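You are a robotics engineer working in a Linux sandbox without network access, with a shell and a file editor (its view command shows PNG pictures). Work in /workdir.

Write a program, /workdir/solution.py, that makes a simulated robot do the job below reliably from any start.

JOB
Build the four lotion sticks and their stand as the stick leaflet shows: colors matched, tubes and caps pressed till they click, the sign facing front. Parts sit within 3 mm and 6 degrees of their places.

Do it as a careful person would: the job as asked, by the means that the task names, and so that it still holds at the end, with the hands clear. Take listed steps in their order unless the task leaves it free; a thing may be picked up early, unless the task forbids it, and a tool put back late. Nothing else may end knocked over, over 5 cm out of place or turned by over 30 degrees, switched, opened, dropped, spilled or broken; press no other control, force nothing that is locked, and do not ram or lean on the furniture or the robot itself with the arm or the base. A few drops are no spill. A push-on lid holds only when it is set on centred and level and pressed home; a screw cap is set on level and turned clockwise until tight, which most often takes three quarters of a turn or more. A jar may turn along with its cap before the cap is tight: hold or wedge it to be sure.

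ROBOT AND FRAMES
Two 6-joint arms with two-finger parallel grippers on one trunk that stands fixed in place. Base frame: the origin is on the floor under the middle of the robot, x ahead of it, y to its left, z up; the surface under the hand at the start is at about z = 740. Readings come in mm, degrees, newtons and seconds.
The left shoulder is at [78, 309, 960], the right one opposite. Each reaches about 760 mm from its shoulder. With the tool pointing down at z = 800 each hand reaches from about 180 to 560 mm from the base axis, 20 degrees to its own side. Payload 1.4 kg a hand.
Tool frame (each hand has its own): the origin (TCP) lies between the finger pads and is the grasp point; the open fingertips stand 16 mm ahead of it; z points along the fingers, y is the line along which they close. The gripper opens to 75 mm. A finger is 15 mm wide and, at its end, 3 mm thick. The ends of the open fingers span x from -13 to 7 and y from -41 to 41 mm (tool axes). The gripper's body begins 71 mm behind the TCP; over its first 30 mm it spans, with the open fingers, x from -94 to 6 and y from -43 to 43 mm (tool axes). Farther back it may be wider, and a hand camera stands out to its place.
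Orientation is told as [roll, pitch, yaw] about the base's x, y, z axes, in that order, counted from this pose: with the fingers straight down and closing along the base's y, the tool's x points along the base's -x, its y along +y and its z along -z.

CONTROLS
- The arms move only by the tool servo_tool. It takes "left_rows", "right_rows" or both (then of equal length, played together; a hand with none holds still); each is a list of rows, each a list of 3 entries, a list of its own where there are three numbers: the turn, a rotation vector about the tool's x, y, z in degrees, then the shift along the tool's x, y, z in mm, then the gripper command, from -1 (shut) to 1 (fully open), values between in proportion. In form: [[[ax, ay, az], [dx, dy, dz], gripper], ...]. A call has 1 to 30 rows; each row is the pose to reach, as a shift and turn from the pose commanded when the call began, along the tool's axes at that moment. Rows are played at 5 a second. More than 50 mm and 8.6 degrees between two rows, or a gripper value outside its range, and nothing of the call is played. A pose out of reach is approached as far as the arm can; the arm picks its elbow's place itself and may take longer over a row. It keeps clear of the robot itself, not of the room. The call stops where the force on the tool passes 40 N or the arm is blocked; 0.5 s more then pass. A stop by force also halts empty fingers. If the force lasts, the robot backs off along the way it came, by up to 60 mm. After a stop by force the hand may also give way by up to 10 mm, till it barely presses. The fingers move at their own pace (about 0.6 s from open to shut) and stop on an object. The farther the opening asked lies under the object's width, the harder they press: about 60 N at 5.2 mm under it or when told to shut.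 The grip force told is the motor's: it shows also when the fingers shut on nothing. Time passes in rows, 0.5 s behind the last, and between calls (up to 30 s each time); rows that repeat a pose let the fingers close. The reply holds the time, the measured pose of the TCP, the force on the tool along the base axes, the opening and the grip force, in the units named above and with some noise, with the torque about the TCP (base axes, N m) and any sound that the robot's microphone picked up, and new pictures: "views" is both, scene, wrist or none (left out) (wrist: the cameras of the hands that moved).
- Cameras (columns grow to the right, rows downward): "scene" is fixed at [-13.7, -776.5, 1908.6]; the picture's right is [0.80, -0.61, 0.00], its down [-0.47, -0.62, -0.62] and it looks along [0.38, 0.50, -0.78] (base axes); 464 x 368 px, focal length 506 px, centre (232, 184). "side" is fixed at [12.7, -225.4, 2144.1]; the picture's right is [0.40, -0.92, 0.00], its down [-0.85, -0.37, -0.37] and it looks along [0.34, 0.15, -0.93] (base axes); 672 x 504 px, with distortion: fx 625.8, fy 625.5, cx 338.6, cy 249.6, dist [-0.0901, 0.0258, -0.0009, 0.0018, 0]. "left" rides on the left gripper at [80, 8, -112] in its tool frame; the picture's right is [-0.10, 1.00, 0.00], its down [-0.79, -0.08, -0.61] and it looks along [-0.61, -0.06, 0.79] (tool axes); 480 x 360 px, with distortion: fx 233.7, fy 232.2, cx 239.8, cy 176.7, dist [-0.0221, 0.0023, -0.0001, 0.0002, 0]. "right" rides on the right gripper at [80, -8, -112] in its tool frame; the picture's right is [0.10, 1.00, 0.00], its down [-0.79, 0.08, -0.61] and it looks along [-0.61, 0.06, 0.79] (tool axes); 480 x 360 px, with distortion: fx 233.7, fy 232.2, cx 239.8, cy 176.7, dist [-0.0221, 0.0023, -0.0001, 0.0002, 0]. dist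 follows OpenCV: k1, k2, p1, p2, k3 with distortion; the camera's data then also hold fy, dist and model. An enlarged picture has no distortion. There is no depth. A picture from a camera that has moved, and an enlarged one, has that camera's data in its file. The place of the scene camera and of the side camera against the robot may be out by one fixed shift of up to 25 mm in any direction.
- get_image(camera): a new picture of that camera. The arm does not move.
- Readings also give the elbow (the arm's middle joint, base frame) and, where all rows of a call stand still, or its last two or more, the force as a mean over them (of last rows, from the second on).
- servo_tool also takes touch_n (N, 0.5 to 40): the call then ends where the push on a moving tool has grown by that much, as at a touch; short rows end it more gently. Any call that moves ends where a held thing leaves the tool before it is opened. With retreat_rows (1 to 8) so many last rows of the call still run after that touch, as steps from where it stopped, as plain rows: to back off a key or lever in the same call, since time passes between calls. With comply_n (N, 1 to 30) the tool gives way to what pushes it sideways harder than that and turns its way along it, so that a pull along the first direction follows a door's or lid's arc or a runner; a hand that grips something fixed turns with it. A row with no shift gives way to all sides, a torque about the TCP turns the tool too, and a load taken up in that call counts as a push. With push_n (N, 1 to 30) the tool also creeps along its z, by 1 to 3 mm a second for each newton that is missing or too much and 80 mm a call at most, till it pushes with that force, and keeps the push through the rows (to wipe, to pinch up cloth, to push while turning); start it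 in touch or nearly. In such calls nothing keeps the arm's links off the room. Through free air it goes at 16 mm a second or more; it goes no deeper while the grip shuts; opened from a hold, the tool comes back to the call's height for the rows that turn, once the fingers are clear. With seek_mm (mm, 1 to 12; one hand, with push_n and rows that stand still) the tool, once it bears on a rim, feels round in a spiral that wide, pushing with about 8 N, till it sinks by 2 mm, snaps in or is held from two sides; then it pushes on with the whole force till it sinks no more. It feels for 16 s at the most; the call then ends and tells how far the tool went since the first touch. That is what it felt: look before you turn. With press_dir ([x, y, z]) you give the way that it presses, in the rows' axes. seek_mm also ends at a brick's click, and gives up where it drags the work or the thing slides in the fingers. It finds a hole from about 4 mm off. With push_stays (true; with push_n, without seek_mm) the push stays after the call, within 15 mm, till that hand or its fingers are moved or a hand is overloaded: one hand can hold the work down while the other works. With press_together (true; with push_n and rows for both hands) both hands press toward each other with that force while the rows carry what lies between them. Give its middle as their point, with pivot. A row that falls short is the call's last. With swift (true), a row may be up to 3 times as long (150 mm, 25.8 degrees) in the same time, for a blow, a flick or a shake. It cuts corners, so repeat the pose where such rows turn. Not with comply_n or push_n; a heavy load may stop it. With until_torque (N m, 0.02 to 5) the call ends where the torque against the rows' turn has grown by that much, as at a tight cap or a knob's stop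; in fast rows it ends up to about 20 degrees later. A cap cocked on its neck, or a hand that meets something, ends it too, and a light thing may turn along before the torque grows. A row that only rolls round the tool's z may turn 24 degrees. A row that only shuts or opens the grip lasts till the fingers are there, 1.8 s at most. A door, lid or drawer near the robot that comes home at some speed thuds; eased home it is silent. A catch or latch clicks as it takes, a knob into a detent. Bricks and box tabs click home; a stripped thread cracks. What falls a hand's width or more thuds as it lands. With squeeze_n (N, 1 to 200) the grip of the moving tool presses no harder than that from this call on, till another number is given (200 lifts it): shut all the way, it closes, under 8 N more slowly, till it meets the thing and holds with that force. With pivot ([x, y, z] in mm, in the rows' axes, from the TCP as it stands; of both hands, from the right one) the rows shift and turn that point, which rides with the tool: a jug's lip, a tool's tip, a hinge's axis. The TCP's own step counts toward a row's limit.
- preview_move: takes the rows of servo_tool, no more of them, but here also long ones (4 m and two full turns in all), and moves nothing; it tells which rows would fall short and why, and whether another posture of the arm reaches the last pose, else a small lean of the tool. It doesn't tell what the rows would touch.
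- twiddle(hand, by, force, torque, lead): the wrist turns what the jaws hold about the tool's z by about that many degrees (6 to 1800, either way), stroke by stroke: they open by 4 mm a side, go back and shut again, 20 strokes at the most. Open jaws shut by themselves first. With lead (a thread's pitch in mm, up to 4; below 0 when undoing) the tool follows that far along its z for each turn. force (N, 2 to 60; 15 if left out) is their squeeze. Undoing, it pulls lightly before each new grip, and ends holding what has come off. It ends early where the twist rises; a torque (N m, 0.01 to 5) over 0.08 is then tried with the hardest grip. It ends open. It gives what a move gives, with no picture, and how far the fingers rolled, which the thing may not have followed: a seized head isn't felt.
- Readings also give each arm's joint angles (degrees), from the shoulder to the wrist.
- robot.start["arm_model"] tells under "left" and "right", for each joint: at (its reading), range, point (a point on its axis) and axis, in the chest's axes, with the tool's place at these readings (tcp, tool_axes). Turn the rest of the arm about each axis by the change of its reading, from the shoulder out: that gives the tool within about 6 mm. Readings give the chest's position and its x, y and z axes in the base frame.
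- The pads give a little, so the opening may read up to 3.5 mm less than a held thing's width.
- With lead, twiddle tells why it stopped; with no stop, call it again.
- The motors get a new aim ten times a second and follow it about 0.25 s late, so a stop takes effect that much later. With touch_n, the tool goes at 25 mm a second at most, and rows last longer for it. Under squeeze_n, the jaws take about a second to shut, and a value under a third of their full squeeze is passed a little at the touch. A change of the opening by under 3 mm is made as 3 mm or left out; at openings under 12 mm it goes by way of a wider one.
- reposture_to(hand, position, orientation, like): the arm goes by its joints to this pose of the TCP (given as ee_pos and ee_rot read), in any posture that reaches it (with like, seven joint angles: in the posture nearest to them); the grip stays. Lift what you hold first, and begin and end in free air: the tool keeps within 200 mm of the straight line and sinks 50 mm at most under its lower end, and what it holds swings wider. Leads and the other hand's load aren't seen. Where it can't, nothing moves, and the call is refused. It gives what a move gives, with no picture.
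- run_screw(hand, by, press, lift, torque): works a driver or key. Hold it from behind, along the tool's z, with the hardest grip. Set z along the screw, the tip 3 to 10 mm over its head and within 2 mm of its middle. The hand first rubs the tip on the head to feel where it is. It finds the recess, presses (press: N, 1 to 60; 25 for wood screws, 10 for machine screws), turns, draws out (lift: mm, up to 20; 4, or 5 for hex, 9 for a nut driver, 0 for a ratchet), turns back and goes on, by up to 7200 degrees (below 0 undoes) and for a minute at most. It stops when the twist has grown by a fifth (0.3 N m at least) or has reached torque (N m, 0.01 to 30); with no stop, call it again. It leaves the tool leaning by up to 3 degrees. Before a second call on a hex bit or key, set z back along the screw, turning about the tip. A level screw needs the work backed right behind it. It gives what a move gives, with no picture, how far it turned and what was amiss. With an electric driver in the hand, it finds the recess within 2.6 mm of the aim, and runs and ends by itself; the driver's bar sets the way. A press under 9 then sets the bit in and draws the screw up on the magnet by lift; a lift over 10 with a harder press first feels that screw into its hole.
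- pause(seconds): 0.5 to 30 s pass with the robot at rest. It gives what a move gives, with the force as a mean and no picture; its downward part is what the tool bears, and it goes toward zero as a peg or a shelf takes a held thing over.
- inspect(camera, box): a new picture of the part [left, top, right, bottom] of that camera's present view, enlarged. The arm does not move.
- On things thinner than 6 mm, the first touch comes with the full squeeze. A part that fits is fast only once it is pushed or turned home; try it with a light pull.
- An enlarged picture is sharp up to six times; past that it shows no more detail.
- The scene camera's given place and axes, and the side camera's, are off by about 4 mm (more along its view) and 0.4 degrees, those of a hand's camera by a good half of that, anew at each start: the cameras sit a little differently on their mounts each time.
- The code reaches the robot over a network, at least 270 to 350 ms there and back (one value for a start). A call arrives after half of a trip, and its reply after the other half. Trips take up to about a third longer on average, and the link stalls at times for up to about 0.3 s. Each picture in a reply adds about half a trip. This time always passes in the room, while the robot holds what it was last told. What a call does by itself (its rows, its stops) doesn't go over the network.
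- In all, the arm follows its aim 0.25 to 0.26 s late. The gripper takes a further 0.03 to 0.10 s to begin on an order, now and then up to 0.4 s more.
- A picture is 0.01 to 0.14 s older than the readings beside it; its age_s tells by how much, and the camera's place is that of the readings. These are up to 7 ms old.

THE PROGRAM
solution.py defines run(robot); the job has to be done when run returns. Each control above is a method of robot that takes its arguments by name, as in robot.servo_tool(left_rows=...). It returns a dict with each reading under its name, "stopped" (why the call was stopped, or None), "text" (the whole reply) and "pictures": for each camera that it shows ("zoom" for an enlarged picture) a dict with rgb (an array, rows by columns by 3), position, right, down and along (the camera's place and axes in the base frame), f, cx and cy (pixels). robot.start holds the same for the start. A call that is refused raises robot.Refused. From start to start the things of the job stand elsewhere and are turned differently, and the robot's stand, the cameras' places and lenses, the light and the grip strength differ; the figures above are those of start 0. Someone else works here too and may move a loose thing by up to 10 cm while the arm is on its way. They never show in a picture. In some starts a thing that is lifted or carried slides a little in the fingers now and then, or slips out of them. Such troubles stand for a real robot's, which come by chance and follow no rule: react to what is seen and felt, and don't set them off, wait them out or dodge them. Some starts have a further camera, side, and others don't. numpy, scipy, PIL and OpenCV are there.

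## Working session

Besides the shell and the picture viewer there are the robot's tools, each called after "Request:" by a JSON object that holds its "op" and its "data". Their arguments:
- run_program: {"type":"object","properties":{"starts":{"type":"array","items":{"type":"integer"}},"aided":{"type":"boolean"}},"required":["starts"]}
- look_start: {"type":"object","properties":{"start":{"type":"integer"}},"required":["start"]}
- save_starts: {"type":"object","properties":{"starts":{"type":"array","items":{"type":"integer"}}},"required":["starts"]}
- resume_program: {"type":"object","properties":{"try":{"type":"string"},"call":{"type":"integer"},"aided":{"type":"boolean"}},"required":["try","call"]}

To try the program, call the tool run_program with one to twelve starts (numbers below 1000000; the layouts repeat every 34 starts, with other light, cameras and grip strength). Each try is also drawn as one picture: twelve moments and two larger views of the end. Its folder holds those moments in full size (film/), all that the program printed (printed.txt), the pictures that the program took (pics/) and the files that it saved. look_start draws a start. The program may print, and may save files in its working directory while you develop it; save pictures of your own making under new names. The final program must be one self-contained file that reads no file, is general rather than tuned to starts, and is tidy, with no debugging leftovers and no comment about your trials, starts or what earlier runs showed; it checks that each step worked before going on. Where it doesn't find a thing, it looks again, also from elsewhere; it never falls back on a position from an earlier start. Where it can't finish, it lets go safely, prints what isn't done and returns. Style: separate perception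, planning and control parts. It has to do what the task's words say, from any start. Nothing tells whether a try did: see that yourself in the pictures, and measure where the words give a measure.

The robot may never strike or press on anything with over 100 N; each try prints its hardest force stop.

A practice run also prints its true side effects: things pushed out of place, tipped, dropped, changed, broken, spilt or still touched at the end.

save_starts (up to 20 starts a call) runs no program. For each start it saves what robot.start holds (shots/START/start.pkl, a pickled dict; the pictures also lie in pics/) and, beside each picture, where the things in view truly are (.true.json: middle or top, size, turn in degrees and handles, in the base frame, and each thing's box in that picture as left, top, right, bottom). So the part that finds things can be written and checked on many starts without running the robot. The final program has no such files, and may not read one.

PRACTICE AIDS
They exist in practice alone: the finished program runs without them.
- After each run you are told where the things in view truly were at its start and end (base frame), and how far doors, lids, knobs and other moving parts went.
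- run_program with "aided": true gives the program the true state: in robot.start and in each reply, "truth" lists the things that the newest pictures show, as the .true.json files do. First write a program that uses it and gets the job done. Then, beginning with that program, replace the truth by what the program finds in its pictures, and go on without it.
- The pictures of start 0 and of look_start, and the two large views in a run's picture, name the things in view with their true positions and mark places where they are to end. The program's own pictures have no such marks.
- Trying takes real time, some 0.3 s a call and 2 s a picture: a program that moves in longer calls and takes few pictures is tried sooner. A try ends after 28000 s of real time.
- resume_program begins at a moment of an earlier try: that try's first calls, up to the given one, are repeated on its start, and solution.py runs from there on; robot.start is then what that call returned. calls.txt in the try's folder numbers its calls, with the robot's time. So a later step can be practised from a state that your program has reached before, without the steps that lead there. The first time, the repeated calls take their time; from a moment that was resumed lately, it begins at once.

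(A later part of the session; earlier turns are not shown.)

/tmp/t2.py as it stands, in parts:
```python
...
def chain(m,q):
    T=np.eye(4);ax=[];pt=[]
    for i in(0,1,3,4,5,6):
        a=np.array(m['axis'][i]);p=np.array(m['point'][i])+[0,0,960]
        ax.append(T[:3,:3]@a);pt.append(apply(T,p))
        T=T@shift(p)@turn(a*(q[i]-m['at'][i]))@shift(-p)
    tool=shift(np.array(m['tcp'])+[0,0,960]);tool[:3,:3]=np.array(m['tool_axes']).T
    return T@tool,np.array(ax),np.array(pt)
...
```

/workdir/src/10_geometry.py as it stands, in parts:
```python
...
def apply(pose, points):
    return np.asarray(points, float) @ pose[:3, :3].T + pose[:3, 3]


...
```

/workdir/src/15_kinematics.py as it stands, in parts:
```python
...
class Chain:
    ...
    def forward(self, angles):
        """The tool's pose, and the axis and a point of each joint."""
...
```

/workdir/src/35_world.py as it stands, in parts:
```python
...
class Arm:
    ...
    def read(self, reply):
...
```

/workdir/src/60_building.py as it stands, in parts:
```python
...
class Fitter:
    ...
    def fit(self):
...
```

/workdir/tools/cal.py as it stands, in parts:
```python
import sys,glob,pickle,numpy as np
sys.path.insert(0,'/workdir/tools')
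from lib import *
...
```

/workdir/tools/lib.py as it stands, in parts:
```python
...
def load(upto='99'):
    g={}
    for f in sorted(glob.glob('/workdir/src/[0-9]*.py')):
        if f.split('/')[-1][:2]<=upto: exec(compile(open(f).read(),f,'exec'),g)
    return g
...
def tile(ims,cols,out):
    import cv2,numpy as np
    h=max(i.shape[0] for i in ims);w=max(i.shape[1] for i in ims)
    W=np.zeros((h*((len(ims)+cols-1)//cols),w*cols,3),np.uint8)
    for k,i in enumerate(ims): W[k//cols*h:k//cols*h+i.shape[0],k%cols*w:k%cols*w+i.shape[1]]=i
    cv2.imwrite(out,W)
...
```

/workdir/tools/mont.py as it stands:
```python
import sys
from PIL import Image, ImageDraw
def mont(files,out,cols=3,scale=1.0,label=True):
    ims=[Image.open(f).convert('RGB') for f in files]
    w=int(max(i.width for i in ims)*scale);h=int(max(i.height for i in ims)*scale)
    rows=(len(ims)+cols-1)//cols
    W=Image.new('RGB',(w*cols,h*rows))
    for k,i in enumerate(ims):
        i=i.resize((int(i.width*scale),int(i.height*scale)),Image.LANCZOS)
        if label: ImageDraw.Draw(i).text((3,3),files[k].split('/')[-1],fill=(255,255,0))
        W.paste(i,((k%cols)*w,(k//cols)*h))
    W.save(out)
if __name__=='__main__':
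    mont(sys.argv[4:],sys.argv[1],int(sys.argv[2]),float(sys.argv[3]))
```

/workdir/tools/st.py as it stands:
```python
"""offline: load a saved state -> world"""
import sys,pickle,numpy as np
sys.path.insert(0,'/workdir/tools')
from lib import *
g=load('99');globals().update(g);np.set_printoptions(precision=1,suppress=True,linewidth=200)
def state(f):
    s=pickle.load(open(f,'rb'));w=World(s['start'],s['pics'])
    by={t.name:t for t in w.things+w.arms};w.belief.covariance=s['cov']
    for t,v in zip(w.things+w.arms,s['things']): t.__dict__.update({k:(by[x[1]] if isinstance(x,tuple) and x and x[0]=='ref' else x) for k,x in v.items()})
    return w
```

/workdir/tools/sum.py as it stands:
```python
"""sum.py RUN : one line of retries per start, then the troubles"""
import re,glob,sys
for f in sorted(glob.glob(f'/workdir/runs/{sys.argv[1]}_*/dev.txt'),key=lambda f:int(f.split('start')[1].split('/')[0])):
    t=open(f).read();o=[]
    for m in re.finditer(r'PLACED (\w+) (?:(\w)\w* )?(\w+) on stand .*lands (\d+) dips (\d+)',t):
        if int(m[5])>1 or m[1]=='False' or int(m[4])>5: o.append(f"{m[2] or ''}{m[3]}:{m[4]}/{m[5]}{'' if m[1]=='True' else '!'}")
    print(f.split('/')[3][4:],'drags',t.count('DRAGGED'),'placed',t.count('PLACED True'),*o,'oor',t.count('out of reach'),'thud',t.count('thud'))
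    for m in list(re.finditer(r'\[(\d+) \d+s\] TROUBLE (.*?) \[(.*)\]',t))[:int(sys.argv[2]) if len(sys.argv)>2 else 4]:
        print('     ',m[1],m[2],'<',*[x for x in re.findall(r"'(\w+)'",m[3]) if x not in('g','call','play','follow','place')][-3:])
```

Request:
{"op": "run_program", "data": {"starts": [0,2,4,5,8,9,10,11,12,13]}}

```text
start 0: the program ran to its end; ended at 2206 s after 1171 calls; force stops 0; side effects: none; picture: runs/024_start0/film.png
truly, at the start (base frame, mm): counter stand middle [567.0, -139.0, 755.0], turned -89.0 degrees; purple twist dial middle [489.0, 224.0, 772.0], turned -92.0 degrees; purple balm refill middle [556.0, -540.0, 774.0], turned -95.0 degrees; green twist dial middle [492.0, 356.0, 772.0], turned -92.0 degrees; green balm refill middle [567.0, -408.0, 774.0], turned -95.0 degrees; orange twist dial middle [487.0, 158.0, 772.0], turned -92.0 degrees; orange balm refill middle [562.0, -474.0, 774.0], turned -95.0 degrees; blue twist dial middle [491.0, 290.0, 772.0], turned -92.0 degrees; blue balm refill middle [573.0, -343.0, 774.0], turned -95.0 degrees; slotted post middle [661.0, 303.0, 820.0], turned -92.0 degrees; slotted post middle [658.0, 203.0, 820.0], turned -92.0 degrees; wooden sign middle [659.0, -449.0, 775.0], turned -95.0 degrees; purple tube middle [566.0, 288.0, 771.0], turned -92.0 degrees; purple cap middle [498.0, -336.0, 760.0], turned -95.0 degrees; green tube middle [562.0, 156.0, 771.0], turned -92.0 degrees; green cap middle [487.0, -468.0, 760.0], turned -95.0 degrees
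truly, at the end (base frame, mm): counter stand middle [275.0, -27.0, 755.0], turned -93.0 degrees; purple twist dial middle [268.0, 61.0, 790.0], turned -127.0 degrees; purple balm refill middle [268.0, 61.0, 817.0], turned -8.0 degrees; green twist dial middle [264.0, 3.0, 790.0], turned -142.0 degrees; green balm refill middle [265.0, 3.0, 817.0], turned -26.0 degrees; orange twist dial middle [262.0, -55.0, 790.0], turned -146.0 degrees; orange balm refill middle [262.0, -55.0, 817.0], turned -43.0 degrees; blue twist dial middle [259.0, -113.0, 790.0], turned -152.0 degrees; blue balm refill middle [259.0, -112.0, 817.0], turned -56.0 degrees; slotted post middle [305.0, -129.0, 826.0], turned -3.0 degrees; slotted post middle [316.0, 71.0, 826.0], turned -93.0 degrees; wooden sign middle [328.0, -43.0, 773.0], turned -76.0 degrees; purple tube middle [268.0, 61.0, 807.0], turned -92.0 degrees; purple cap middle [268.0, 61.0, 838.0], turned -38.0 degrees; green tube middle [264.0, 3.0, 807.0], turned -95.0 degrees; green cap middle [264.0, 3.0, 838.0], turned -22.0 degrees
the fingers took the sign badly
the sign isn't where it was
the sign doesn't go in
the sign isn't where it was
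the sign is nowhere to be seen
the sign isn't where it was
Not done: sign
1171 calls 2206s cpu 439

start 2: the program ran to its end; ended at 1679 s after 818 calls; force stops 0; side effects: none; picture: runs/024_start2/film.png
truly, at the start (base frame, mm): counter stand middle [544.0, -2.0, 755.0], turned -83.0 degrees; purple twist dial middle [442.0, 318.0, 772.0], turned -91.0 degrees; purple balm refill middle [502.0, -409.0, 774.0], turned -89.0 degrees; green twist dial middle [444.0, 450.0, 772.0], turned -91.0 degrees; green balm refill middle [501.0, -277.0, 774.0], turned -89.0 degrees; orange twist dial middle [442.0, 252.0, 772.0], turned -91.0 degrees; orange balm refill middle [502.0, -343.0, 774.0], turned -89.0 degrees; blue twist dial middle [443.0, 384.0, 772.0], turned -91.0 degrees; blue balm refill middle [500.0, -211.0, 774.0], turned -89.0 degrees; slotted post middle [613.0, 400.0, 820.0], turned -91.0 degrees; slotted post middle [612.0, 300.0, 820.0], turned -91.0 degrees; wooden sign middle [596.0, -310.0, 775.0], turned -89.0 degrees; purple tube middle [518.0, 383.0, 771.0], turned -91.0 degrees; purple cap middle [425.0, -212.0, 760.0], turned -89.0 degrees; green tube middle [517.0, 251.0, 771.0], turned -91.0 degrees; green cap middle [427.0, -344.0, 760.0], turned -89.0 degrees
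truly, at the end (base frame, mm): counter stand middle [290.0, 0.0, 755.0], turned -90.0 degrees; purple twist dial middle [278.0, 87.0, 790.0], turned -133.0 degrees; purple balm refill middle [279.0, 88.0, 817.0], turned -17.0 degrees; green twist dial middle [279.0, 30.0, 790.0], turned -145.0 degrees; green balm refill middle [279.0, 30.0, 817.0], turned -22.0 degrees; orange twist dial middle [279.0, -29.0, 790.0], turned -151.0 degrees; orange balm refill middle [279.0, -29.0, 817.0], turned -39.0 degrees; blue twist dial middle [279.0, -86.0, 790.0], turned -166.0 degrees; blue balm refill middle [279.0, -86.0, 817.0], turned -57.0 degrees; slotted post middle [326.0, -100.0, 826.0], turned 90.0 degrees; slotted post middle [325.0, 100.0, 826.0], turned -89.0 degrees; wooden sign middle [326.0, 0.0, 881.0], turned -90.0 degrees; purple tube middle [278.0, 87.0, 807.0], turned -91.0 degrees; purple cap middle [278.0, 87.0, 838.0], turned -44.0 degrees; green tube middle [279.0, 30.0, 807.0], turned -89.0 degrees; green cap middle [279.0, 30.0, 838.0], turned -19.0 degrees
the blue cap isn't where it was
All parts are in place.
818 calls 1679s cpu 315

start 4: the simulator could not run this start; take another

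start 5: the program ran to its end; ended at 2472 s after 1203 calls; force stops 0; side effects: none; picture: runs/024_start5/film.png
truly, at the start (base frame, mm): counter stand middle [555.0, -50.0, 755.0], turned -95.0 degrees; purple twist dial middle [470.0, 242.0, 772.0], turned -71.0 degrees; purple balm refill middle [491.0, -462.0, 774.0], turned -100.0 degrees; green twist dial middle [426.0, 366.0, 772.0], turned -71.0 degrees; green balm refill middle [514.0, -332.0, 774.0], turned -100.0 degrees; orange twist dial middle [492.0, 180.0, 772.0], turned -71.0 degrees; orange balm refill middle [502.0, -397.0, 774.0], turned -100.0 degrees; blue twist dial middle [448.0, 304.0, 772.0], turned -71.0 degrees; blue balm refill middle [525.0, -267.0, 774.0], turned -100.0 degrees; slotted post middle [602.0, 377.0, 820.0], turned -71.0 degrees; slotted post middle [636.0, 282.0, 820.0], turned -71.0 degrees; wooden sign middle [601.0, -381.0, 775.0], turned -100.0 degrees; purple tube middle [519.0, 329.0, 771.0], turned -71.0 degrees; purple cap middle [451.0, -254.0, 760.0], turned -100.0 degrees; green tube middle [563.0, 205.0, 771.0], turned -71.0 degrees; green cap middle [428.0, -384.0, 760.0], turned -100.0 degrees
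truly, at the end (base frame, mm): counter stand middle [299.0, -25.0, 755.0], turned -94.0 degrees; purple twist dial middle [294.0, 63.0, 790.0], turned -102.0 degrees; purple balm refill middle [294.0, 63.0, 817.0], turned -23.0 degrees; green twist dial middle [288.0, 5.0, 790.0], turned -134.0 degrees; green balm refill middle [288.0, 6.0, 817.0], turned -46.0 degrees; orange twist dial middle [286.0, -52.0, 790.0], turned -118.0 degrees; orange balm refill middle [285.0, -53.0, 817.0], turned -43.0 degrees; blue twist dial middle [281.0, -111.0, 790.0], turned -135.0 degrees; blue balm refill middle [282.0, -110.0, 817.0], turned -55.0 degrees; slotted post middle [327.0, -127.0, 826.0], turned 86.0 degrees; slotted post middle [341.0, 72.0, 826.0], turned -94.0 degrees; wooden sign middle [398.0, -29.0, 742.0], turned -93.0 degrees; purple tube middle [294.0, 63.0, 807.0], turned -163.0 degrees; purple cap middle [294.0, 63.0, 838.0], turned -43.0 degrees; green tube middle [288.0, 5.0, 807.0], turned -92.0 degrees; green cap middle [288.0, 5.0, 838.0], turned -28.0 degrees
the purple tube isn't where it was
the sign doesn't go in
the sign doesn't go in
the sign isn't where it was
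the sign is nowhere to be seen
the sign is nowhere to be seen
Not done: sign
1203 calls 2472s cpu 503

start 8: the simulator could not run this start; take another

start 9: the program ran to its end; ended at 1539 s after 765 calls; force stops 0; side effects: none; picture: runs/024_start9/film.png
truly, at the start (base frame, mm): counter stand middle [512.0, 11.0, 755.0], turned -94.0 degrees; purple twist dial middle [436.0, 331.0, 772.0], turned -101.0 degrees; purple balm refill middle [538.0, -393.0, 774.0], turned -93.0 degrees; green twist dial middle [462.0, 460.0, 772.0], turned -101.0 degrees; green balm refill middle [544.0, -261.0, 774.0], turned -93.0 degrees; orange twist dial middle [423.0, 266.0, 772.0], turned -101.0 degrees; orange balm refill middle [541.0, -327.0, 774.0], turned -93.0 degrees; blue twist dial middle [449.0, 396.0, 772.0], turned -101.0 degrees; blue balm refill middle [547.0, -195.0, 774.0], turned -93.0 degrees; slotted post middle [619.0, 379.0, 820.0], turned -101.0 degrees; slotted post middle [599.0, 281.0, 820.0], turned -101.0 degrees; wooden sign middle [637.0, -298.0, 775.0], turned -93.0 degrees; purple tube middle [522.0, 381.0, 771.0], turned -101.0 degrees; purple cap middle [472.0, -192.0, 760.0], turned -93.0 degrees; green tube middle [496.0, 251.0, 771.0], turned -101.0 degrees; green cap middle [466.0, -324.0, 760.0], turned -93.0 degrees
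truly, at the end (base frame, mm): counter stand middle [292.0, 7.0, 755.0], turned -90.0 degrees; purple twist dial middle [281.0, 94.0, 790.0], turned -148.0 degrees; purple balm refill middle [282.0, 95.0, 817.0], turned -24.0 degrees; green twist dial middle [281.0, 36.0, 790.0], turned -162.0 degrees; green balm refill middle [280.0, 36.0, 817.0], turned -32.0 degrees; orange twist dial middle [280.0, -21.0, 790.0], turned -163.0 degrees; orange balm refill middle [279.0, -22.0, 817.0], turned -51.0 degrees; blue twist dial middle [280.0, -80.0, 790.0], turned -178.0 degrees; blue balm refill middle [280.0, -79.0, 817.0], turned -66.0 degrees; slotted post middle [326.0, -94.0, 826.0], turned 90.0 degrees; slotted post middle [327.0, 106.0, 826.0], turned -91.0 degrees; wooden sign middle [326.0, 6.0, 881.0], turned -90.0 degrees; purple tube middle [281.0, 94.0, 807.0], turned -91.0 degrees; purple cap middle [281.0, 94.0, 838.0], turned -46.0 degrees; green tube middle [281.0, 36.0, 807.0], turned -90.0 degrees; green cap middle [281.0, 36.0, 838.0], turned -33.0 degrees
All parts are in place.
765 calls 1539s cpu 287

start 10: the program ran to its end; ended at 1483 s after 708 calls; force stops 0; side effects: stick purple cap is still touched; picture: runs/024_start10/film.png
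truly, at the start (base frame, mm): counter stand middle [478.0, -74.0, 755.0], turned -95.0 degrees; purple twist dial middle [463.0, 203.0, 772.0], turned -86.0 degrees; purple balm refill middle [520.0, -493.0, 774.0], turned -94.0 degrees; green twist dial middle [455.0, 335.0, 772.0], turned -86.0 degrees; green balm refill middle [530.0, -361.0, 774.0], turned -94.0 degrees; orange twist dial middle [467.0, 137.0, 772.0], turned -86.0 degrees; orange balm refill middle [525.0, -427.0, 774.0], turned -94.0 degrees; blue twist dial middle [459.0, 269.0, 772.0], turned -86.0 degrees; blue balm refill middle [535.0, -295.0, 774.0], turned -94.0 degrees; slotted post middle [627.0, 296.0, 820.0], turned -86.0 degrees; slotted post middle [634.0, 196.0, 820.0], turned -86.0 degrees; wooden sign middle [622.0, -401.0, 775.0], turned -94.0 degrees; purple tube middle [534.0, 273.0, 771.0], turned -86.0 degrees; purple cap middle [460.0, -290.0, 760.0], turned -94.0 degrees; green tube middle [542.0, 142.0, 771.0], turned -86.0 degrees; green cap middle [450.0, -421.0, 760.0], turned -94.0 degrees
truly, at the end (base frame, mm): counter stand middle [269.0, -50.0, 755.0], turned -90.0 degrees; purple twist dial middle [239.0, 12.0, 843.0], turned 174.0 degrees; purple balm refill middle [253.0, 34.0, 844.0], turned -32.0 degrees; green twist dial middle [258.0, -21.0, 790.0], turned -145.0 degrees; green balm refill middle [257.0, -21.0, 817.0], turned -30.0 degrees; orange twist dial middle [258.0, -79.0, 790.0], turned -131.0 degrees; orange balm refill middle [258.0, -79.0, 817.0], turned -32.0 degrees; blue twist dial middle [257.0, -137.0, 790.0], turned -145.0 degrees; blue balm refill middle [257.0, -137.0, 817.0], turned -44.0 degrees; slotted post middle [627.0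, 296.0, 820.0], turned -86.0 degrees; slotted post middle [634.0, 196.0, 820.0], turned -86.0 degrees; wooden sign middle [622.0, -401.0, 775.0], turned -94.0 degrees; purple tube middle [248.0, 26.0, 844.0], turned -39.0 degrees; purple cap middle [264.0, 52.0, 846.0], turned -32.0 degrees; green tube middle [258.0, -21.0, 807.0], turned -90.0 degrees; green cap middle [450.0, -421.0, 760.0], turned -94.0 degrees
the stand isn't where it was
the right hand can't reach [543. -39. 787.]
the left hand was stopped on its way
the purple cap doesn't go home
the purple cap doesn't go home
the purple cap doesn't go home
the purple cap doesn't go home
the purple cap doesn't go home
the purple cap doesn't go home
[708 1483s] Traceback (most recent call last):
  File "solution.py", line 2045, in run
    try: _run(robot)
         ~~~~^^^^^^^
  File "solution.py", line 1937, in run
    builder.finish()
    ~~~~~~~~~~~~~~^^
  File "solution.py", line 1920, in finish
    self.driver.park(arm)
    ~~~~~~~~~~~~~~~~^^^^^
  File "solution.py", line 1433, in park
    self.travel(arm, goal)
    ~~~~~~~~~~~^^^^^^^^^^^
  File "solution.py", line 1428, in travel
    raise Failed(f"the {arm.name} hand was stopped on its way")
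<run_path>.Failed: the left hand was stopped on its way

708 calls 1483s cpu 295

start 11: the simulator could not run this start; take another

start 12: the program ran to its end; ended at 1596 s after 822 calls; force stops 0; side effects: none; picture: runs/024_start12/film.png
truly, at the start (base frame, mm): counter stand middle [490.0, -89.0, 755.0], turned -86.0 degrees; purple twist dial middle [487.0, 204.0, 772.0], turned -86.0 degrees; purple balm refill middle [515.0, -533.0, 774.0], turned -82.0 degrees; green twist dial middle [477.0, 336.0, 772.0], turned -86.0 degrees; green balm refill middle [497.0, -402.0, 774.0], turned -82.0 degrees; orange twist dial middle [491.0, 138.0, 772.0], turned -86.0 degrees; orange balm refill middle [506.0, -467.0, 774.0], turned -82.0 degrees; blue twist dial middle [482.0, 270.0, 772.0], turned -86.0 degrees; blue balm refill middle [488.0, -336.0, 774.0], turned -82.0 degrees; slotted post middle [650.0, 299.0, 820.0], turned -86.0 degrees; slotted post middle [657.0, 199.0, 820.0], turned -86.0 degrees; wooden sign middle [596.0, -422.0, 775.0], turned -82.0 degrees; purple tube middle [557.0, 275.0, 771.0], turned -86.0 degrees; purple cap middle [414.0, -347.0, 760.0], turned -82.0 degrees; green tube middle [566.0, 144.0, 771.0], turned -86.0 degrees; green cap middle [432.0, -477.0, 760.0], turned -82.0 degrees
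truly, at the end (base frame, mm): counter stand middle [291.0, -6.0, 755.0], turned -89.0 degrees; purple twist dial middle [278.0, 81.0, 790.0], turned -114.0 degrees; purple balm refill middle [278.0, 82.0, 817.0], turned 4.0 degrees; green twist dial middle [280.0, 23.0, 790.0], turned -145.0 degrees; green balm refill middle [280.0, 23.0, 817.0], turned -7.0 degrees; orange twist dial middle [281.0, -35.0, 790.0], turned -131.0 degrees; orange balm refill middle [280.0, -35.0, 817.0], turned -21.0 degrees; blue twist dial middle [282.0, -93.0, 790.0], turned -145.0 degrees; blue balm refill middle [282.0, -93.0, 817.0], turned -38.0 degrees; slotted post middle [329.0, -105.0, 826.0], turned 91.0 degrees; slotted post middle [324.0, 95.0, 826.0], turned -89.0 degrees; wooden sign middle [327.0, -6.0, 881.0], turned -88.0 degrees; purple tube middle [278.0, 81.0, 807.0], turned -88.0 degrees; purple cap middle [278.0, 81.0, 838.0], turned -6.0 degrees; green tube middle [280.0, 23.0, 807.0], turned -89.0 degrees; green cap middle [280.0, 23.0, 838.0], turned 8.0 degrees
All parts are in place.
822 calls 1596s cpu 303

start 13: the program ran to its end; ended at 1545 s after 794 calls; force stops 0; side effects: stick sign is still touched; picture: runs/024_start13/film.png
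truly, at the start (base frame, mm): counter stand middle [586.0, 1.0, 755.0], turned -115.0 degrees; purple twist dial middle [503.0, 287.0, 772.0], turned -83.0 degrees; purple balm refill middle [540.0, -433.0, 774.0], turned -100.0 degrees; green twist dial middle [486.0, 418.0, 772.0], turned -83.0 degrees; green balm refill middle [563.0, -303.0, 774.0], turned -100.0 degrees; orange twist dial middle [512.0, 222.0, 772.0], turned -83.0 degrees; orange balm refill middle [552.0, -368.0, 774.0], turned -100.0 degrees; blue twist dial middle [495.0, 353.0, 772.0], turned -83.0 degrees; blue balm refill middle [574.0, -238.0, 774.0], turned -100.0 degrees; slotted post middle [661.0, 391.0, 820.0], turned -83.0 degrees; slotted post middle [674.0, 292.0, 820.0], turned -83.0 degrees; wooden sign middle [651.0, -352.0, 775.0], turned -100.0 degrees; purple tube middle [569.0, 362.0, 771.0], turned -83.0 degrees; purple cap middle [500.0, -225.0, 760.0], turned -100.0 degrees; green tube middle [586.0, 232.0, 771.0], turned -83.0 degrees; green cap middle [478.0, -355.0, 760.0], turned -100.0 degrees
truly, at the end (base frame, mm): counter stand middle [319.0, -4.0, 755.0], turned -88.0 degrees; purple twist dial middle [305.0, 83.0, 790.0], turned -126.0 degrees; purple balm refill middle [306.0, 83.0, 817.0], turned -23.0 degrees; green twist dial middle [307.0, 25.0, 790.0], turned -145.0 degrees; green balm refill middle [308.0, 25.0, 817.0], turned -56.0 degrees; orange twist dial middle [308.0, -33.0, 790.0], turned -130.0 degrees; orange balm refill middle [308.0, -33.0, 817.0], turned -39.0 degrees; blue twist dial middle [310.0, -91.0, 790.0], turned -143.0 degrees; blue balm refill middle [311.0, -91.0, 817.0], turned -53.0 degrees; slotted post middle [351.0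, 96.0, 826.0], turned -180.0 degrees; slotted post middle [357.0, -103.0, 826.0], turned 92.0 degrees; wooden sign middle [270.0, -338.0, 964.0], turned -178.0 degrees; purple tube middle [305.0, 83.0, 807.0], turned -98.0 degrees; purple cap middle [305.0, 83.0, 838.0], turned -54.0 degrees; green tube middle [307.0, 25.0, 807.0], turned -89.0 degrees; green cap middle [307.0, 25.0, 838.0], turned -38.0 degrees
the orange tube isn't where it was
the right hand can't reach [348.  20. 984.]
no hand can bring the sign to its place
no hand can bring the sign to its place
no hand can bring the sign to its place
no hand can bring the sign to its place
no hand can bring the sign to its place
no hand can bring the sign to its place
Not done: sign
794 calls 1545s cpu 299
```

```bash
cd /workdir; python3 tools/sum.py 024 3; free -g | head -2; for s in 0 13; do grep -B5 "find .* post True" runs/024_start$s/dev.txt | cut -c1-60; done
```

```text
start0 drags 7 placed 18 spost:5/1! sign:38/15! oor 0 thud 0
      841 the fingers took the sign badly < take
      844 the sign isn't where it was < take approach
      980 the sign doesn't go in < fit enter
start2 drags 1 placed 19 pcap:6/1 spost:9/3! oor 0 thud 0
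      565 the blue cap isn't where it was < take approach
start4 drags 0 placed 0 oor 0 thud 0
start5 drags 1 placed 18 ocap:3/2 spost:5/1! sign:3/1! sign:56/22! oor 0 thud 0
      166 the purple tube isn't where it was < take approach
      854 the sign doesn't go in < fit enter
      975 the sign doesn't go in < fit enter
start8 drags 0 placed 0 oor 0 thud 0
start9 drags 2 placed 19 pcap:4/2 spost:2/1! oor 1 thud 0
start10 drags 5 placed 12 oor 8 thud 0
      42 the stand isn't where it was < drag_stand approach
      49 the right hand can't reach < drag_stand approach line
      531 the left hand was stopped on its way < fit park travel
start11 drags 0 placed 0 oor 0 thud 0
start12 drags 2 placed 19 gcap:4/2 spost:6/2! oor 0 thud 0
start13 drags 4 placed 18 gcap:3/2 spost:15/3! oor 2 thud 0
      265 the orange tube isn't where it was < take approach
      782 the right hand can't reach < come travel route
      784 no hand can bring the sign to its place < plan_transfer
               total        used        free      shared  buff/cache   available
Mem:               3           0           3           0           0           3
[21 19s]   fit38 fPos:0.69 (1) seen 1.00 [ 0.2 -0.5  0.1  0.
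[22 19s]   fit39 fPos:0.88 (1) seen 0.67 [-0.1  0.6  0.2 -0.
[22 19s]   fit40 fPos:0.78 (1) seen 0.67 [ 0.2  0.2  0.2  0.
[22 19s]   fit41 fPos:0.62 (1) seen 0.73 [-0.1  0.6  0.2 -0.
[22 19s]   fit42 fPos:0.61 (1) seen 0.73 [ 0.3  0.1  0.2  0.
[22 19s] find first post True [661.6 199.2 745. ] 0
--
[23 19s]   fit47 sPos:0.66 (1) seen 1.00 [ 0.1  1.2  0.  -0.
[24 19s]   fit48 sPos:0.70 (1) seen 0.73 [-0.1 -0.5  0.1  0.
[24 19s]   fit49 sPos:0.77 (1) seen 0.68 [-0.1 -0.5  0.1  0.
[24 19s]   fit50 sPos:0.77 (1) seen 0.68 [-0.1 -0.5  0.1  0.
[24 19s]   fit51 sPos:0.66 (1) seen 0.73 [-0.  -0.6  0.2  0.
[24 19s] find second post True [665.1 299.2 745. ] 0
[21 18s]   fit38 fPos:0.53 (1) seen 0.93 [ 0.2  2.7 -0.  -0.
[22 18s]   fit39 fPos:0.73 (1) seen 0.70 [-0.4 -0.4  0.2  0.
[22 18s]   fit40 fPos:0.77 (1) seen 0.65 [-0.1 -0.1  0.2 -0.
[22 18s]   fit41 fPos:0.77 (1) seen 0.64 [-0.1 -0.1  0.2 -0.
[22 18s]   fit42 fPos:0.65 (1) seen 0.70 [-0.  -0.2  0.2 -0.
[22 18s] find first post True [658.4 379.1 745. ] 0
--
[23 18s]   fit47 sPos:0.36 (1) seen 1.00 [-0.4  0.6 -0.1  0.
[24 18s]   fit48 sPos:0.83 (1) seen 0.70 [-0.6  1.4  0.1  0.
[24 18s]   fit49 sPos:0.82 (1) seen 0.71 [ 1.4  0.1 -0.1 -0.
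[24 18s]   fit50 sPos:0.80 (1) seen 0.71 [ 1.4 -0.  -0.1 -0.
[24 18s]   fit51 sPos:0.65 (1) seen 0.76 [ 1.5 -0.1 -0.1 -0.
[24 18s] find second post True [668.7 279.8 745. ] 0
```

```bash
cd /workdir && cat > /tmp/s6.py <<'E'
import sys;sys.path.insert(0,"/workdir/tools")
from cal import *
ims=[]
for r,ns in (('024_start0',(39,48)),('024_start13',(39,48))):
    for n in ns:
        p=pickle.load(open(f'/workdir/runs/{r}/fit/{n:04d}.pkl','rb'));ims.append(cv2.resize(p['pic']['rgb'][...,::-1],(320,240)))
for r in ('024_start0','024_start13'):
    L=open(f'/workdir/runs/{r}/dev.txt').read()
    for nm in('first','second'):
        i=L.index(f'===== {nm} post');import re
        n=int(re.findall(r'fit(\d+) .Pos',L[i:])[0])
        p=pickle.load(open(f'/workdir/runs/{r}/fit/{n:04d}.pkl','rb'));ims.append(cv2.resize(p['pic']['rgb'][...,::-1],(320,240)))
tile(ims,4,'/tmp/m.png')
E
python3 /tmp/s6.py
```

```text
(no output)
```

View /tmp/m.png

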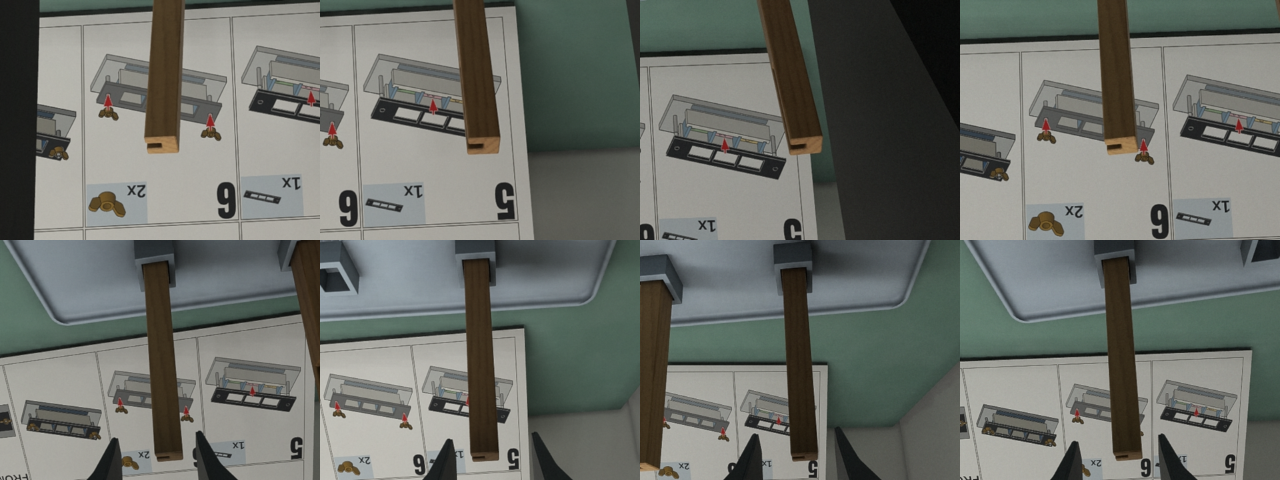

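```bash
cd /workdir && n=$(grep -n "===== sign" runs/024_start5/dev.txt | head -1 | cut -d: -f1); tail -n +$n runs/024_start5/dev.txt | grep -v "  fit" | grep -v " n=8 " | awk '/=====/{c++} c<2' | tail -22 | cut -c1-160; tail -n +$n runs/024_start5/dev.txt | grep -B3 PLACED | head -4 | cut -c1-160
```

```text
[696 1399s] come sign 110 [-1.2  0.5 62.2] [ 1.6 -0.6  0.2] grasp [41.5 -0.  51.2] F [3.7 3.9 1.4] lean 0.1 lean 0.3
[697 1411s]   L n=12 [ -97.1 -344.9   26.2] err [ 1.   1.2 -1.1] at [ 210.5   12.5 1019.7] F [0.2 0.  2.6] w 74.9 0.0 
[700 1411s] add_eye sign 221 [-1.3  2.2 65.1] [ 0.6 -0.1  0.3] grasp [39.4  0.3 49.2] F [0.2 0.  2.6] lean 0.1 lean 0.4
[703 1419s] aim sign 221 [ 0.3 -0.6 54.6] [-0.3 -0.5 -0.3] grasp [39.4  0.2 49.1] F [1.2 1.9 1.2] lean 0.1 lean 0.4
[706 1425s] aim sign 221 [ 0.3 -0.9 52.1] [-0.1 -0.  -0. ] grasp [39.3  0.1 49. ] F [-0.3  1.2  0.4] lean 0.2 lean 0.4
[709 1432s] aim sign 221 [ 0.7 -0.1 51.8] [ 0.  -0.2 -0.1] grasp [39.3  0.  49.1] F [1.7 2.9 1.7] lean 0.3 lean 0.4
[710 1437s]   R n=4 [ 0.   0.  -5.4] err [ 0.1  0.3 -0. ] at [339.9   2.9 955.7] F [2.4 2.2 1.3] w 3.5 32.0 
[712 1437s] dip sign 221 [ 0.5  0.4 46.4] [-0.  -0.4 -0.6] grasp [39.2 -0.  49.2] F [2.4 2.2 1.3] lean 0.4 lean 0.8
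[713 1446s]   R n=5 [ -0.5  -0.3 -13.9] err [ 0.8 -0.3  1.5] at [340.2   2.2 943.4] F [0.9 1.1 0.2] w 3.5 31.8 
[715 1446s] lower sign 221 [ 0.1  0.3 34.1] [ 0.2 -0.2 -0.6] grasp [38.8 -0.2 49.1] F [0.9 1.1 0.2] lean 0.8 lean 1.1
[716 1452s]   R n=5 [ -0.2  -0.2 -13.7] err [-0.8  0.6  0.1] at [338.7   2.7 929.7] F [0.2 0.  1.2] w 3.5 31.7 
[718 1452s] lower sign 221 [-0.  -0.1 20.6] [ 0.1 -0.3 -0.7] grasp [39.2 -0.3 49. ] F [0.2 0.  1.2] lean 1.0 lean 1.7
[719 1458s]   R n=5 [  0.    0.2 -13.8] err [-0.1 -0.8 -0.4] at [339.1   1.8 915.5] F [1.8 1.2 2.2] w 3.5 31.5 
[721 1458s] lower sign 221 [-0.4 -0.2  6. ] [ 0.1  0.  -0.9] grasp [39.2 -0.3 49.3] F [1.8 1.2 2.2] lean 1.7 lean 2.2
[722 1464s]   R n=7 [0.3 0.1 0. ] push_n=4 comply_n=2 err [-0.3 -0.2 -6.2] at [338.9   2.  909.2] F [-1.2 -0.9  2.1] w 3.5 32.0 
[724 1464s] press sign 221 [-0.3 -0.5  0.1] [ 0.  -0.  -1.1] grasp [39.3 -0.3 49.3] F [-1.2 -0.9  2.1] lean 1.8 lean 2.2
[725 1469s]   R n=5 [0. 0. 0.] push_n=1 comply_n=1 err [ 0.1 -0.2 -0.8] at [339.    1.7 908.6] F [0.6 0.8 4.6] w 3.5 31.6 
[726 1473s]   L n=14 [ 93.3 346.3 -24.2] err [-1.9 -0.6 -1. ] at [288.6 350.3 998.8] F [-0.6  0.1 -0.7] w 74.9 0.0 
[727 1475s]   R n=2 [0. 0. 0.] squeeze_n=200 err [-0.2 -0.1 -1.1] at [338.8   1.7 907.5] F [-0.9 -1.5  0.4] w 14.4 0.1 
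[728 1477s]   R n=4 [ 0.2 -8.2 44.2] err [ 0.9  1.1 -3.1] at [340.2  -5.4 948.7] F [ 0.5  0.1 -1.9] w 14.4 0.0 
[729 1477s] PLACED False sign on stand [  0.4  36.3 110.7] lean 1.6 yaw 1.3 lands 3 dips 1 cpu 270
[729 1477s] SAVED sign after call 729
[728 1477s]   R n=4 [ 0.2 -8.2 44.2] err [ 0.9  1.1 -3.1] at [340.2  -5.4 948.7] F [ 0.5  0.1 -1.9] w 14.4 0.0 
[729 1477s]   fit562 Sig:0.57 Sta:0.82 oCap:0.71 gCap:0.70 (8) seen 0.76 [-0.1  0.5 -0.4 -0.1 -0.   0. ] [ 0.5 -0.1 -0.4 -0.1  1.6 -1.6]
[729 1477s]   fit563 Sig:0.57 Sta:0.82 oCap:0.72 gCap:0.70 (6) seen 0.76 [-0.1  0.5 -0.4 -0.1 -0.   0. ] [ 0.5 -0.1 -0.4 -0.1  1.6 -1.6]
[729 1477s] PLACED False sign on stand [  0.4  36.3 110.7] lean 1.6 yaw 1.3 lands 3 dips 1 cpu 270
```

```bash
cd /workdir && awk -F'[[ ]' '$2>=515 && $2<=545' runs/024_start10/dev.txt | grep -v "  fit" | sed 's/hand out of reach, approached as far as the arm can//' | cut -c1-215; grep "observer\|^\[.* L n=[12][0-9] " runs/024_start10/dev.txt | tail -8 | head -3| cut -c1-100;  awk -F'[[ ]' '$2>=40 && $2<=49' runs/024_start10/dev.txt | grep -v "   [a-z]" | cut -c1-130
```

```text
[515 1025s]   R n=8 [-0.4 -0.7 -7.2] err [-0.6  0.6  0.4] at [266.7  52.1 864.4] F [-0.8 -0.3  2.5] w 31.0 37.8 
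[517 1025s] aim purple cap 22 [-1.2  1.1 12.8] [ 0.1 -0.3 -0.4] grasp [ 3.7 -0.1 25.3] F [-0.8 -0.3  2.5] lean 0.9
[518 1030s]   R n=8 [ 1.4 -1.1 -0.4] err [-0.  -0.6 -0.6] at [267.3  50.8 863.5] F [-1.1 -1.5  1. ] w 31.0 37.6 
[520 1030s] aim purple cap 22 [ 0.1 -0.7 12. ] [0.1 0.2 0.1] grasp [ 3.7 -0.1 25.2] F [-1.1 -1.5  1. ] lean 0.8
[521 1035s]   R n=4 [-0.  -0.  -5.5] err [0.3 0.1 0.9] at [267.8  50.7 859. ] F [-0.3  0.1  1.5] w 31.0 38.0 
[523 1035s] dip purple cap 22 [ 0.2 -0.2  7.3] [0.2 0.3 0.2] grasp [ 3.8 -0.1 25. ] F [-0.3  0.1  1.5] lean 0.7
[524 1039s]   R n=2 [-0.3  0.3 -5.3] err [-0.2  0.4 -1. ] at [267.4  51.5 852.3] F [ 0.2 -1.8  1.3] w 31.0 37.9 
[526 1039s] lower purple cap 22 [ 0.1 -0.1  1. ] [0.1 0.2 0.2] grasp [ 3.9 -0.1 24.8] F [ 0.2 -1.8  1.3] lean 0.9
[527 1044s]   R n=7 [-0.1  0.1  0. ] push_n=4 err [-0.1  0.3 -2.3] at [267.7  51.6 849.9] F [-1.  -2.2  6.9] w 31.0 37.8 
[528 1047s]   R n=7 [ 0.1 -0.2 -0. ] push_n=10 err [ 0.1  0.9 -0.4] at [267.9  52.3 849.5] F [ 0.9  0.4 11.3] w 31.0 38.1 
[529 1049s]   R n=7 [-0.1 -0.7  0. ] push_n=15 err [-0.4  0.  -1.8] at [267.4  51.6 847.7] F [ 0.6  0.  16. ] w 31.0 38.0  heard: snap
[530 1051s]   R n=5 [0. 0. 0.] push_n=1 comply_n=1 err [ 0.9 -0.1  1.9] at [268.3  51.6 849.5] F [0.4 2.9 6.2] w 31.0 38.0 
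[531 1053s]   L n=19 [150.5 258.8  44.5] err [-102.2 -252.1   93.9] at [ 190.9   99.5 1091.4] F [-0.5 -0.4 -0.1] w 74.7 0.0  left : row 4 (row 4: the arm would meet the other arm; short by 5.0 mm and 1.0 degrees)
[531 1053s] TROUBLE the left hand was stopped on its way ['g', 'place', 'fit', 'park', 'travel']
[532 1056s]   R n=8 [ 0.2  0.3 69.7] err [-1.4 -0.2 -3. ] at [266.9  51.3 916.7] F [ 0.4  0.8 -2.4] w 31.0 37.9 
[533 1056s] SAVED recover533 after call 533
[534 1061s]   L n=11 [101.9 252.  -94.3] err [-6.1 -0.1 -2.3] at [284.1 349.8 997.9] F [1.5 0.1 1.2] w 74.7 0.1 
[535 1062s]   R n=2 [  1.2  -0.2 -25. ] err [ 0.9 -1.1  2.3] at [268.6  50.5 894.4] F [ 0.3 -0.4  0.8] w 31.0 38.0 
[537 1062s] come purple cap 10 [-0.5 -0.2 43.4] [0.1 0.1 0.1] grasp [ 4.1 -0.1 24.8] F [ 0.3 -0.4  0.8] lean 0.9
[538 1067s]   R n=2 [  0.4   0.2 -14.3] err [-0.5  0.4 -0.7] at [267.4  51.6 879.6] F [ 0.5 -0.4  1.4] w 31.0 37.8 
[539 1067s] come purple cap 10 [ 0.2 -0.4 28.6] [-0.4  0.1 -0.2] grasp [ 4.1 -0.1 24.8] F [ 0.5 -0.4  1.4] lean 0.9
[540 1071s]   R n=3 [-0.2  0.1 -8.4] err [ 0.1 -0.  -0.7] at [268.   51.3 870.5] F [0.8 0.4 0.8] w 31.0 37.4 
[541 1078s]   L n=21 [-148.  -259.2  -42.2] err [2.4 3.3 3.5] at [141.9  95.5 957.2] F [-1.  -1.   1.3] w 74.7 0.0 
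[544 1078s] add_eye purple cap 31 [-2.1 -3.8 18.4] [-0.2 -0.2 -0.2] grasp [ 3.9 -0.1 25. ] F [-1.  -1.   1.3] lean 4.2
[545 1088s]   R n=8 [ 2.3  3.7 -5.8] err [ 0.8 -0.1  0.4] at [271.4  54.8 864.2] F [-0.9  1.5  0.8] w 31.0 37.8 
[595 1208s]   L n=18 [-147.7 -260.4  -45.4] err [ 0.2 -5.5 -0.8] at [143.5  90.8 952.7] F [-0.6  0.7
[615 1255s]   L n=13 [150.4 260.3   5.9] err [-5.7  2.9  4.2] at [ 284.1  353.2 1004.4] F [ 2.5 -0.5
[622 1273s]   L n=18 [-147.8 -255.8  -49. ] err [0.5 3.6 0.4] at [140.3 101.9 954.2] F [-1.  -2.2  0
[40 69s]   R n=3 [-58.9  19.9 -34.1] err [0.5 4.5 2. ] at [ 290.5 -345.7 1001.9] F [ 2.7 -1.5  2.1] w 75.0 0.1 
[40 69s] SAVED survey after call 40
[41 73s]   R n=11 [ 165.1  288.7 -172.3] err [ 4.5 -3.4  0.2] at [457.  -69.8 825. ] F [-4.3 -2.5  0. ] w 52.1 0.0 
[42 73s] TROUBLE the stand isn't where it was ['drag_stand', 'approach']
[43 79s]   R n=9 [-1.3 -0.7 70.1] err [-1.7 -0.2 -3.4] at [455.2 -70.1 891.6] F [ 0.7 -0.2 -1.7] w 52.1 0.1 
[43 79s] SAVED recover43 after call 43
[43 79s] LOCATE stand [477.2 -68.3 755.1]
[45 79s] find stand True [553.9 -44.9 740. ] 0
[46 89s]   R n=4 [ 75.5  26.2 -63.5] err [ 4.8 -1.7  2.6] at [534.2 -44.8 827.7] F [-6.  -2.9 -0.5] w 52.1 0.2 
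[48 92s]   R n=3 [  6.    8.6 -22.1] err [-1.6  0.5  0.8] at [537.5 -39.8 803.4] F [-4.4 -2.6  0.5] w 52.1 0.3 
[49 92s] TROUBLE the right hand can't reach [543. -39. 787.] ['drag_stand', 'approach', 'line']
```

```bash
cd /workdir && cat > /tmp/s3.py <<'E'
import sys,re;sys.path.insert(0,'/workdir/tools')
from st import *
def bones(a,q,W):
    tool,_,p=a.chain.forward(q)
    k=[p[0]-Z*100,*p,apply(tool,(-45,0,-80))]
    pts=[np.linspace(u,v,12) for u,v in zip(k,k[1:])]+[apply(tool,np.linspace((0,0,-115),(80,0,-115),12)),apply(tool,np.linspace((-45,-W,-100),(-45,W,-100),12))]
    return np.vstack(pts)
N=['col','base','upper','fore','w1','w2','hand','cam','rail']
for f in sorted(glob.glob('/workdir/runs/02[34]_*/dev.txt')):
    t=open(f).read();bad={int(m[1]):m[2] for m in re.finditer(r'\[(\d+) .*would meet (the \S+)',t)}
    if not bad: continue
    w=state(f.replace('dev.txt','survey.state'));A=dict(zip('lr',w.arms));q={}
    for l in open(f.replace('dev','moves')):
        x=l.split();q[x[1]]=np.array(x[-6:],float);n=int(x[0])
        if n in bad:
            o=[]
            for W in(0,40):
                D=cdist(bones(A['l'],q['l'],W),bones(A['r'],q['r'],W));i,j=np.unravel_index(D.argmin(),D.shape);o+=[round(D.min()),N[i//12],N[j//12]]
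            print(f[14:25],n,bad[n],*o)
E
python3 /tmp/s3.py; grep -h "out of reach" runs/024*/dev.txt | sed 's/.*can: row [0-9]* (row [0-9]*://' | cut -c1-45 | sort | uniq -c; n=$(grep -n "===== sign" runs/024_start5/dev.txt | sed -n 2p | cut -d: -f1); tail -n +$n runs/024_start5/dev.txt | grep -v "  fit" | grep -v " n=8 " | sed -n '1p;7,24p' | cut -c1-150
```

```text
023_start18 479 the other 121 hand w1 119 rail fore
023_start18 806 the other 118 hand fore 118 hand fore
023_start18 810 the other 118 hand fore 118 hand fore
023_start3/ 518 the robot's 159 hand w1 159 hand w1
023_start3/ 730 the robot's 173 hand hand 137 rail hand
023_start3/ 810 the other 100 hand fore 100 hand fore
023_start3/ 842 the other 114 hand fore 114 hand fore
024_start10 531 the other 143 hand fore 143 hand fore
024_start10 642 the robot's 154 hand w1 135 hand rail
024_start10 643 the robot's 154 hand w1 135 hand rail
024_start10 644 the robot's 154 hand w1 135 hand rail
024_start10 675 the robot's 156 hand w1 152 hand rail
024_start10 676 the robot's 157 hand w1 151 hand rail
024_start10 677 the robot's 156 hand w1 151 hand rail
024_start10 708 the other 162 hand w1 156 rail w1
024_start13 56 the robot's 320 cam col 294 w1 rail
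024_start13 57 the robot's 320 cam col 294 w1 rail
      1  the arm can't take that pose from this postu
      1  the arm would meet the other arm; short by 5
      1  the arm would meet the other arm; short by 7
      8  the arm would meet the robot's body; short b
[729 1477s] ===== sign right tilt 17 headings 88 87
[737 1493s]   R n=4 [-0. -0. 30.] err [ 0.1 -0.1 -2.1] at [342.5   5.1 937.6] F [ 0.  -0.1 -2.2] w 3.5 14.2 
[738 1494s]   R n=2 [0. 0. 0.] squeeze_n=40 err [0.  0.  0.4] at [342.4   5.1 938. ] F [ 1.1  1.4 -1.5] w 3.2 31.7 
[739 1494s] held [44.5  0.  47.4] [ 0.   2.7 -0. ] 3.2
[740 1499s]   R n=3 [-2.  -1.2 41.2] err [-0.8  0.5  1.9] at [337.9   4.8 980.7] F [-2.9 -3.2 -1.4] w 3.2 31.8 
[742 1499s] come sign 110 [-2.   2.5 69.1] [ 1.4 -0.2  0.4] grasp [44.   0.  48.6] F [-2.9 -3.2 -1.4] lean 0.4 lean 2.1
[743 1512s]   L n=12 [ -91.2 -347.1   26.9] err [-1.2 -0.2 -1.2] at [ 210.2   10.5 1019.6] F [-0.5 -4.4  1.4] w 74.9 0.1 
[746 1512s] add_eye sign 221 [-1.3 -0.  72.1] [-1.2  0.1  1.2] grasp [46.   0.1 45.3] F [-0.5 -4.4  1.4] lean 0.4 lean 1.6
[749 1519s] aim sign 221 [-1.4 -1.8 50.9] [-0.9  0.1  0.1] grasp [46.  -0.  45.3] F [3.8 4.8 0.8] lean 0.4 lean 1.4
[752 1525s] aim sign 221 [-0.1 -0.9 52.2] [-0.1 -0.2 -0. ] grasp [46.  -0.  45.4] F [ 2.2  1.5 -0.5] lean 0.4 lean 1.2
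[753 1530s]   R n=5 [ 0.   0.  -5.9] err [-0.9 -0.1  1.4] at [338.9   3.5 957.6] F [2.8 3.  2.9] w 3.2 31.6 
[755 1530s] dip sign 221 [ 0.5 -2.3 48.3] [-1.3 -0.3  0.1] grasp [46.8 -0.1 44.5] F [2.8 3.  2.9] lean 0.7 lean 1.2
[756 1536s]   R n=3 [-0.  -0.   7.6] err [ 2.1  1.6 -1.5] at [341.3   4.5 963.7] F [-1.9 -1.3 -1.5] w 3.2 31.8 
[758 1536s] enter sign 221 [ 2.9 -0.5 54.6] [-0.7 -0.7  0.3] grasp [46.9 -0.1 44.4] F [-1.9 -1.3 -1.5] lean 0.5 lean 0.9
[761 1542s] aim sign 221 [-2.2 -1.1 52.6] [-0.5  0.5 -0.2] grasp [46.8 -0.1 44.4] F [3.  3.4 0.5] lean 0.4 lean 0.9
[764 1548s] aim sign 221 [-1.   0.4 53.7] [ 0.   0.  -0.2] grasp [46.7 -0.1 44.4] F [1.5 1.7 0.9] lean 0.4 lean 0.8
[767 1555s] aim sign 221 [-0.   0.1 52.4] [ 0.1 -0.1  0.2] grasp [46.7 -0.1 44.5] F [ 3.3  2.8 -0.5] lean 0.4 lean 0.8
[768 1561s]   R n=5 [ 0.  0. -6.] err [-0.6 -0.8  0.1] at [339.1   3.6 956.3] F [3.1 3.6 2.3] w 3.2 31.9 
[770 1561s] dip sign 221 [ 0.5 -0.9 47.8] [-1.5 -0.1  0. ] grasp [47.5 -0.1 43.2] F [3.1 3.6 2.3] lean 0.9 lean 1.3
```

```bash
cd /workdir && grep " dip sign" runs/024_start5/dev.txt | cut -c1-130 | sed -n '3,10p'; grep -E "^\[(769|770) .*fit" runs/024_start5/dev.txt | cut -c1-80; a=$(grep -E "^\[769 .*fit" runs/024_start5/dev.txt | head -1 | sed 's/.*fit\([0-9]*\).*/\1/'); b=$(grep -E "^\[770 .*fit" runs/024_start5/dev.txt | head -1 | sed 's/.*fit\([0-9]*\).*/\1/'); python3 tools/mont.py /tmp/m.png 2 1.5 runs/024_start5/fit/0$a.jpg runs/024_start5/fit/0$b.jpg
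```

```text
[770 1561s] dip sign 221 [ 0.5 -0.9 47.8] [-1.5 -0.1  0. ] grasp [47.5 -0.1 43.2] F [3.1 3.6 2.3] lean 0.9 lean 1.3
[782 1583s] dip sign 221 [ 0.3 -1.  48.5] [-1.  -0.1 -0.1] grasp [48.1 -0.2 42.5] F [3.3 2.4 2.3] lean 1.0 lean 1.0
[797 1615s] dip sign 221 [ 0.4 -1.6 46.4] [-2.3 -0.   0. ] grasp [49.7 -0.1 40.5] F [1.6 1.3 2.1] lean 0.4 lean 1.4
[812 1644s] dip sign 221 [-0.  -0.6 48.5] [-0.9  0.2 -0.2] grasp [50.3 -0.2 39.1] F [1.8 2.3 2.4] lean 0.7 lean 1.0
[827 1673s] dip sign 221 [ 0.5 -0.6 47.8] [-1.3  0.   0. ] grasp [51.2 -0.2 37.5] F [1.7 2.8 2.5] lean 0.5 lean 1.2
[839 1696s] dip sign 221 [ 0.1 -0.5 48.2] [-1.1  0.  -0.1] grasp [51.9 -0.2 36.8] F [-1.2 -1.1  0.6] lean 0.6 lean 1.0
[851 1717s] dip sign 221 [ 0.3 -0.8 48.3] [-0.9 -0.2  0.1] grasp [52.3 -0.1 35.9] F [1.5 2.3 2.1] lean 0.2 lean 1.0
[873 1760s] dip sign 221 [ 0.7 -1.  48.3] [-0.9 -0.2  0.1] grasp [53.1  0.4 34.7] F [2.1 1.  2.4] lean 0.1 lean 0.8
[769 1561s]   fit615 Sig:0.92 Sta:0.73 oCap:0.86 bCap:0.74 (7) seen 0.93 [-0.  -
[769 1561s]   fit616 Sig:0.92 Sta:0.73 oCap:0.86 bCap:0.74 (6) seen 0.93 [-0.  -
[770 1561s]   fit617 Sig:0.91 Sta:0.80 oCap:0.84 gCap:0.74 (8) seen 0.37 [-0.   
[770 1561s]   fit618 Sig:0.91 Sta:0.80 oCap:0.84 gCap:0.74 (7) seen 0.37 [-0.   
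[770 1561s]   fit619 sPos:0.00 Sta:0.80 oCap:0.84 gCap:0.74 (8) seen 0.00 [ 0.  
```

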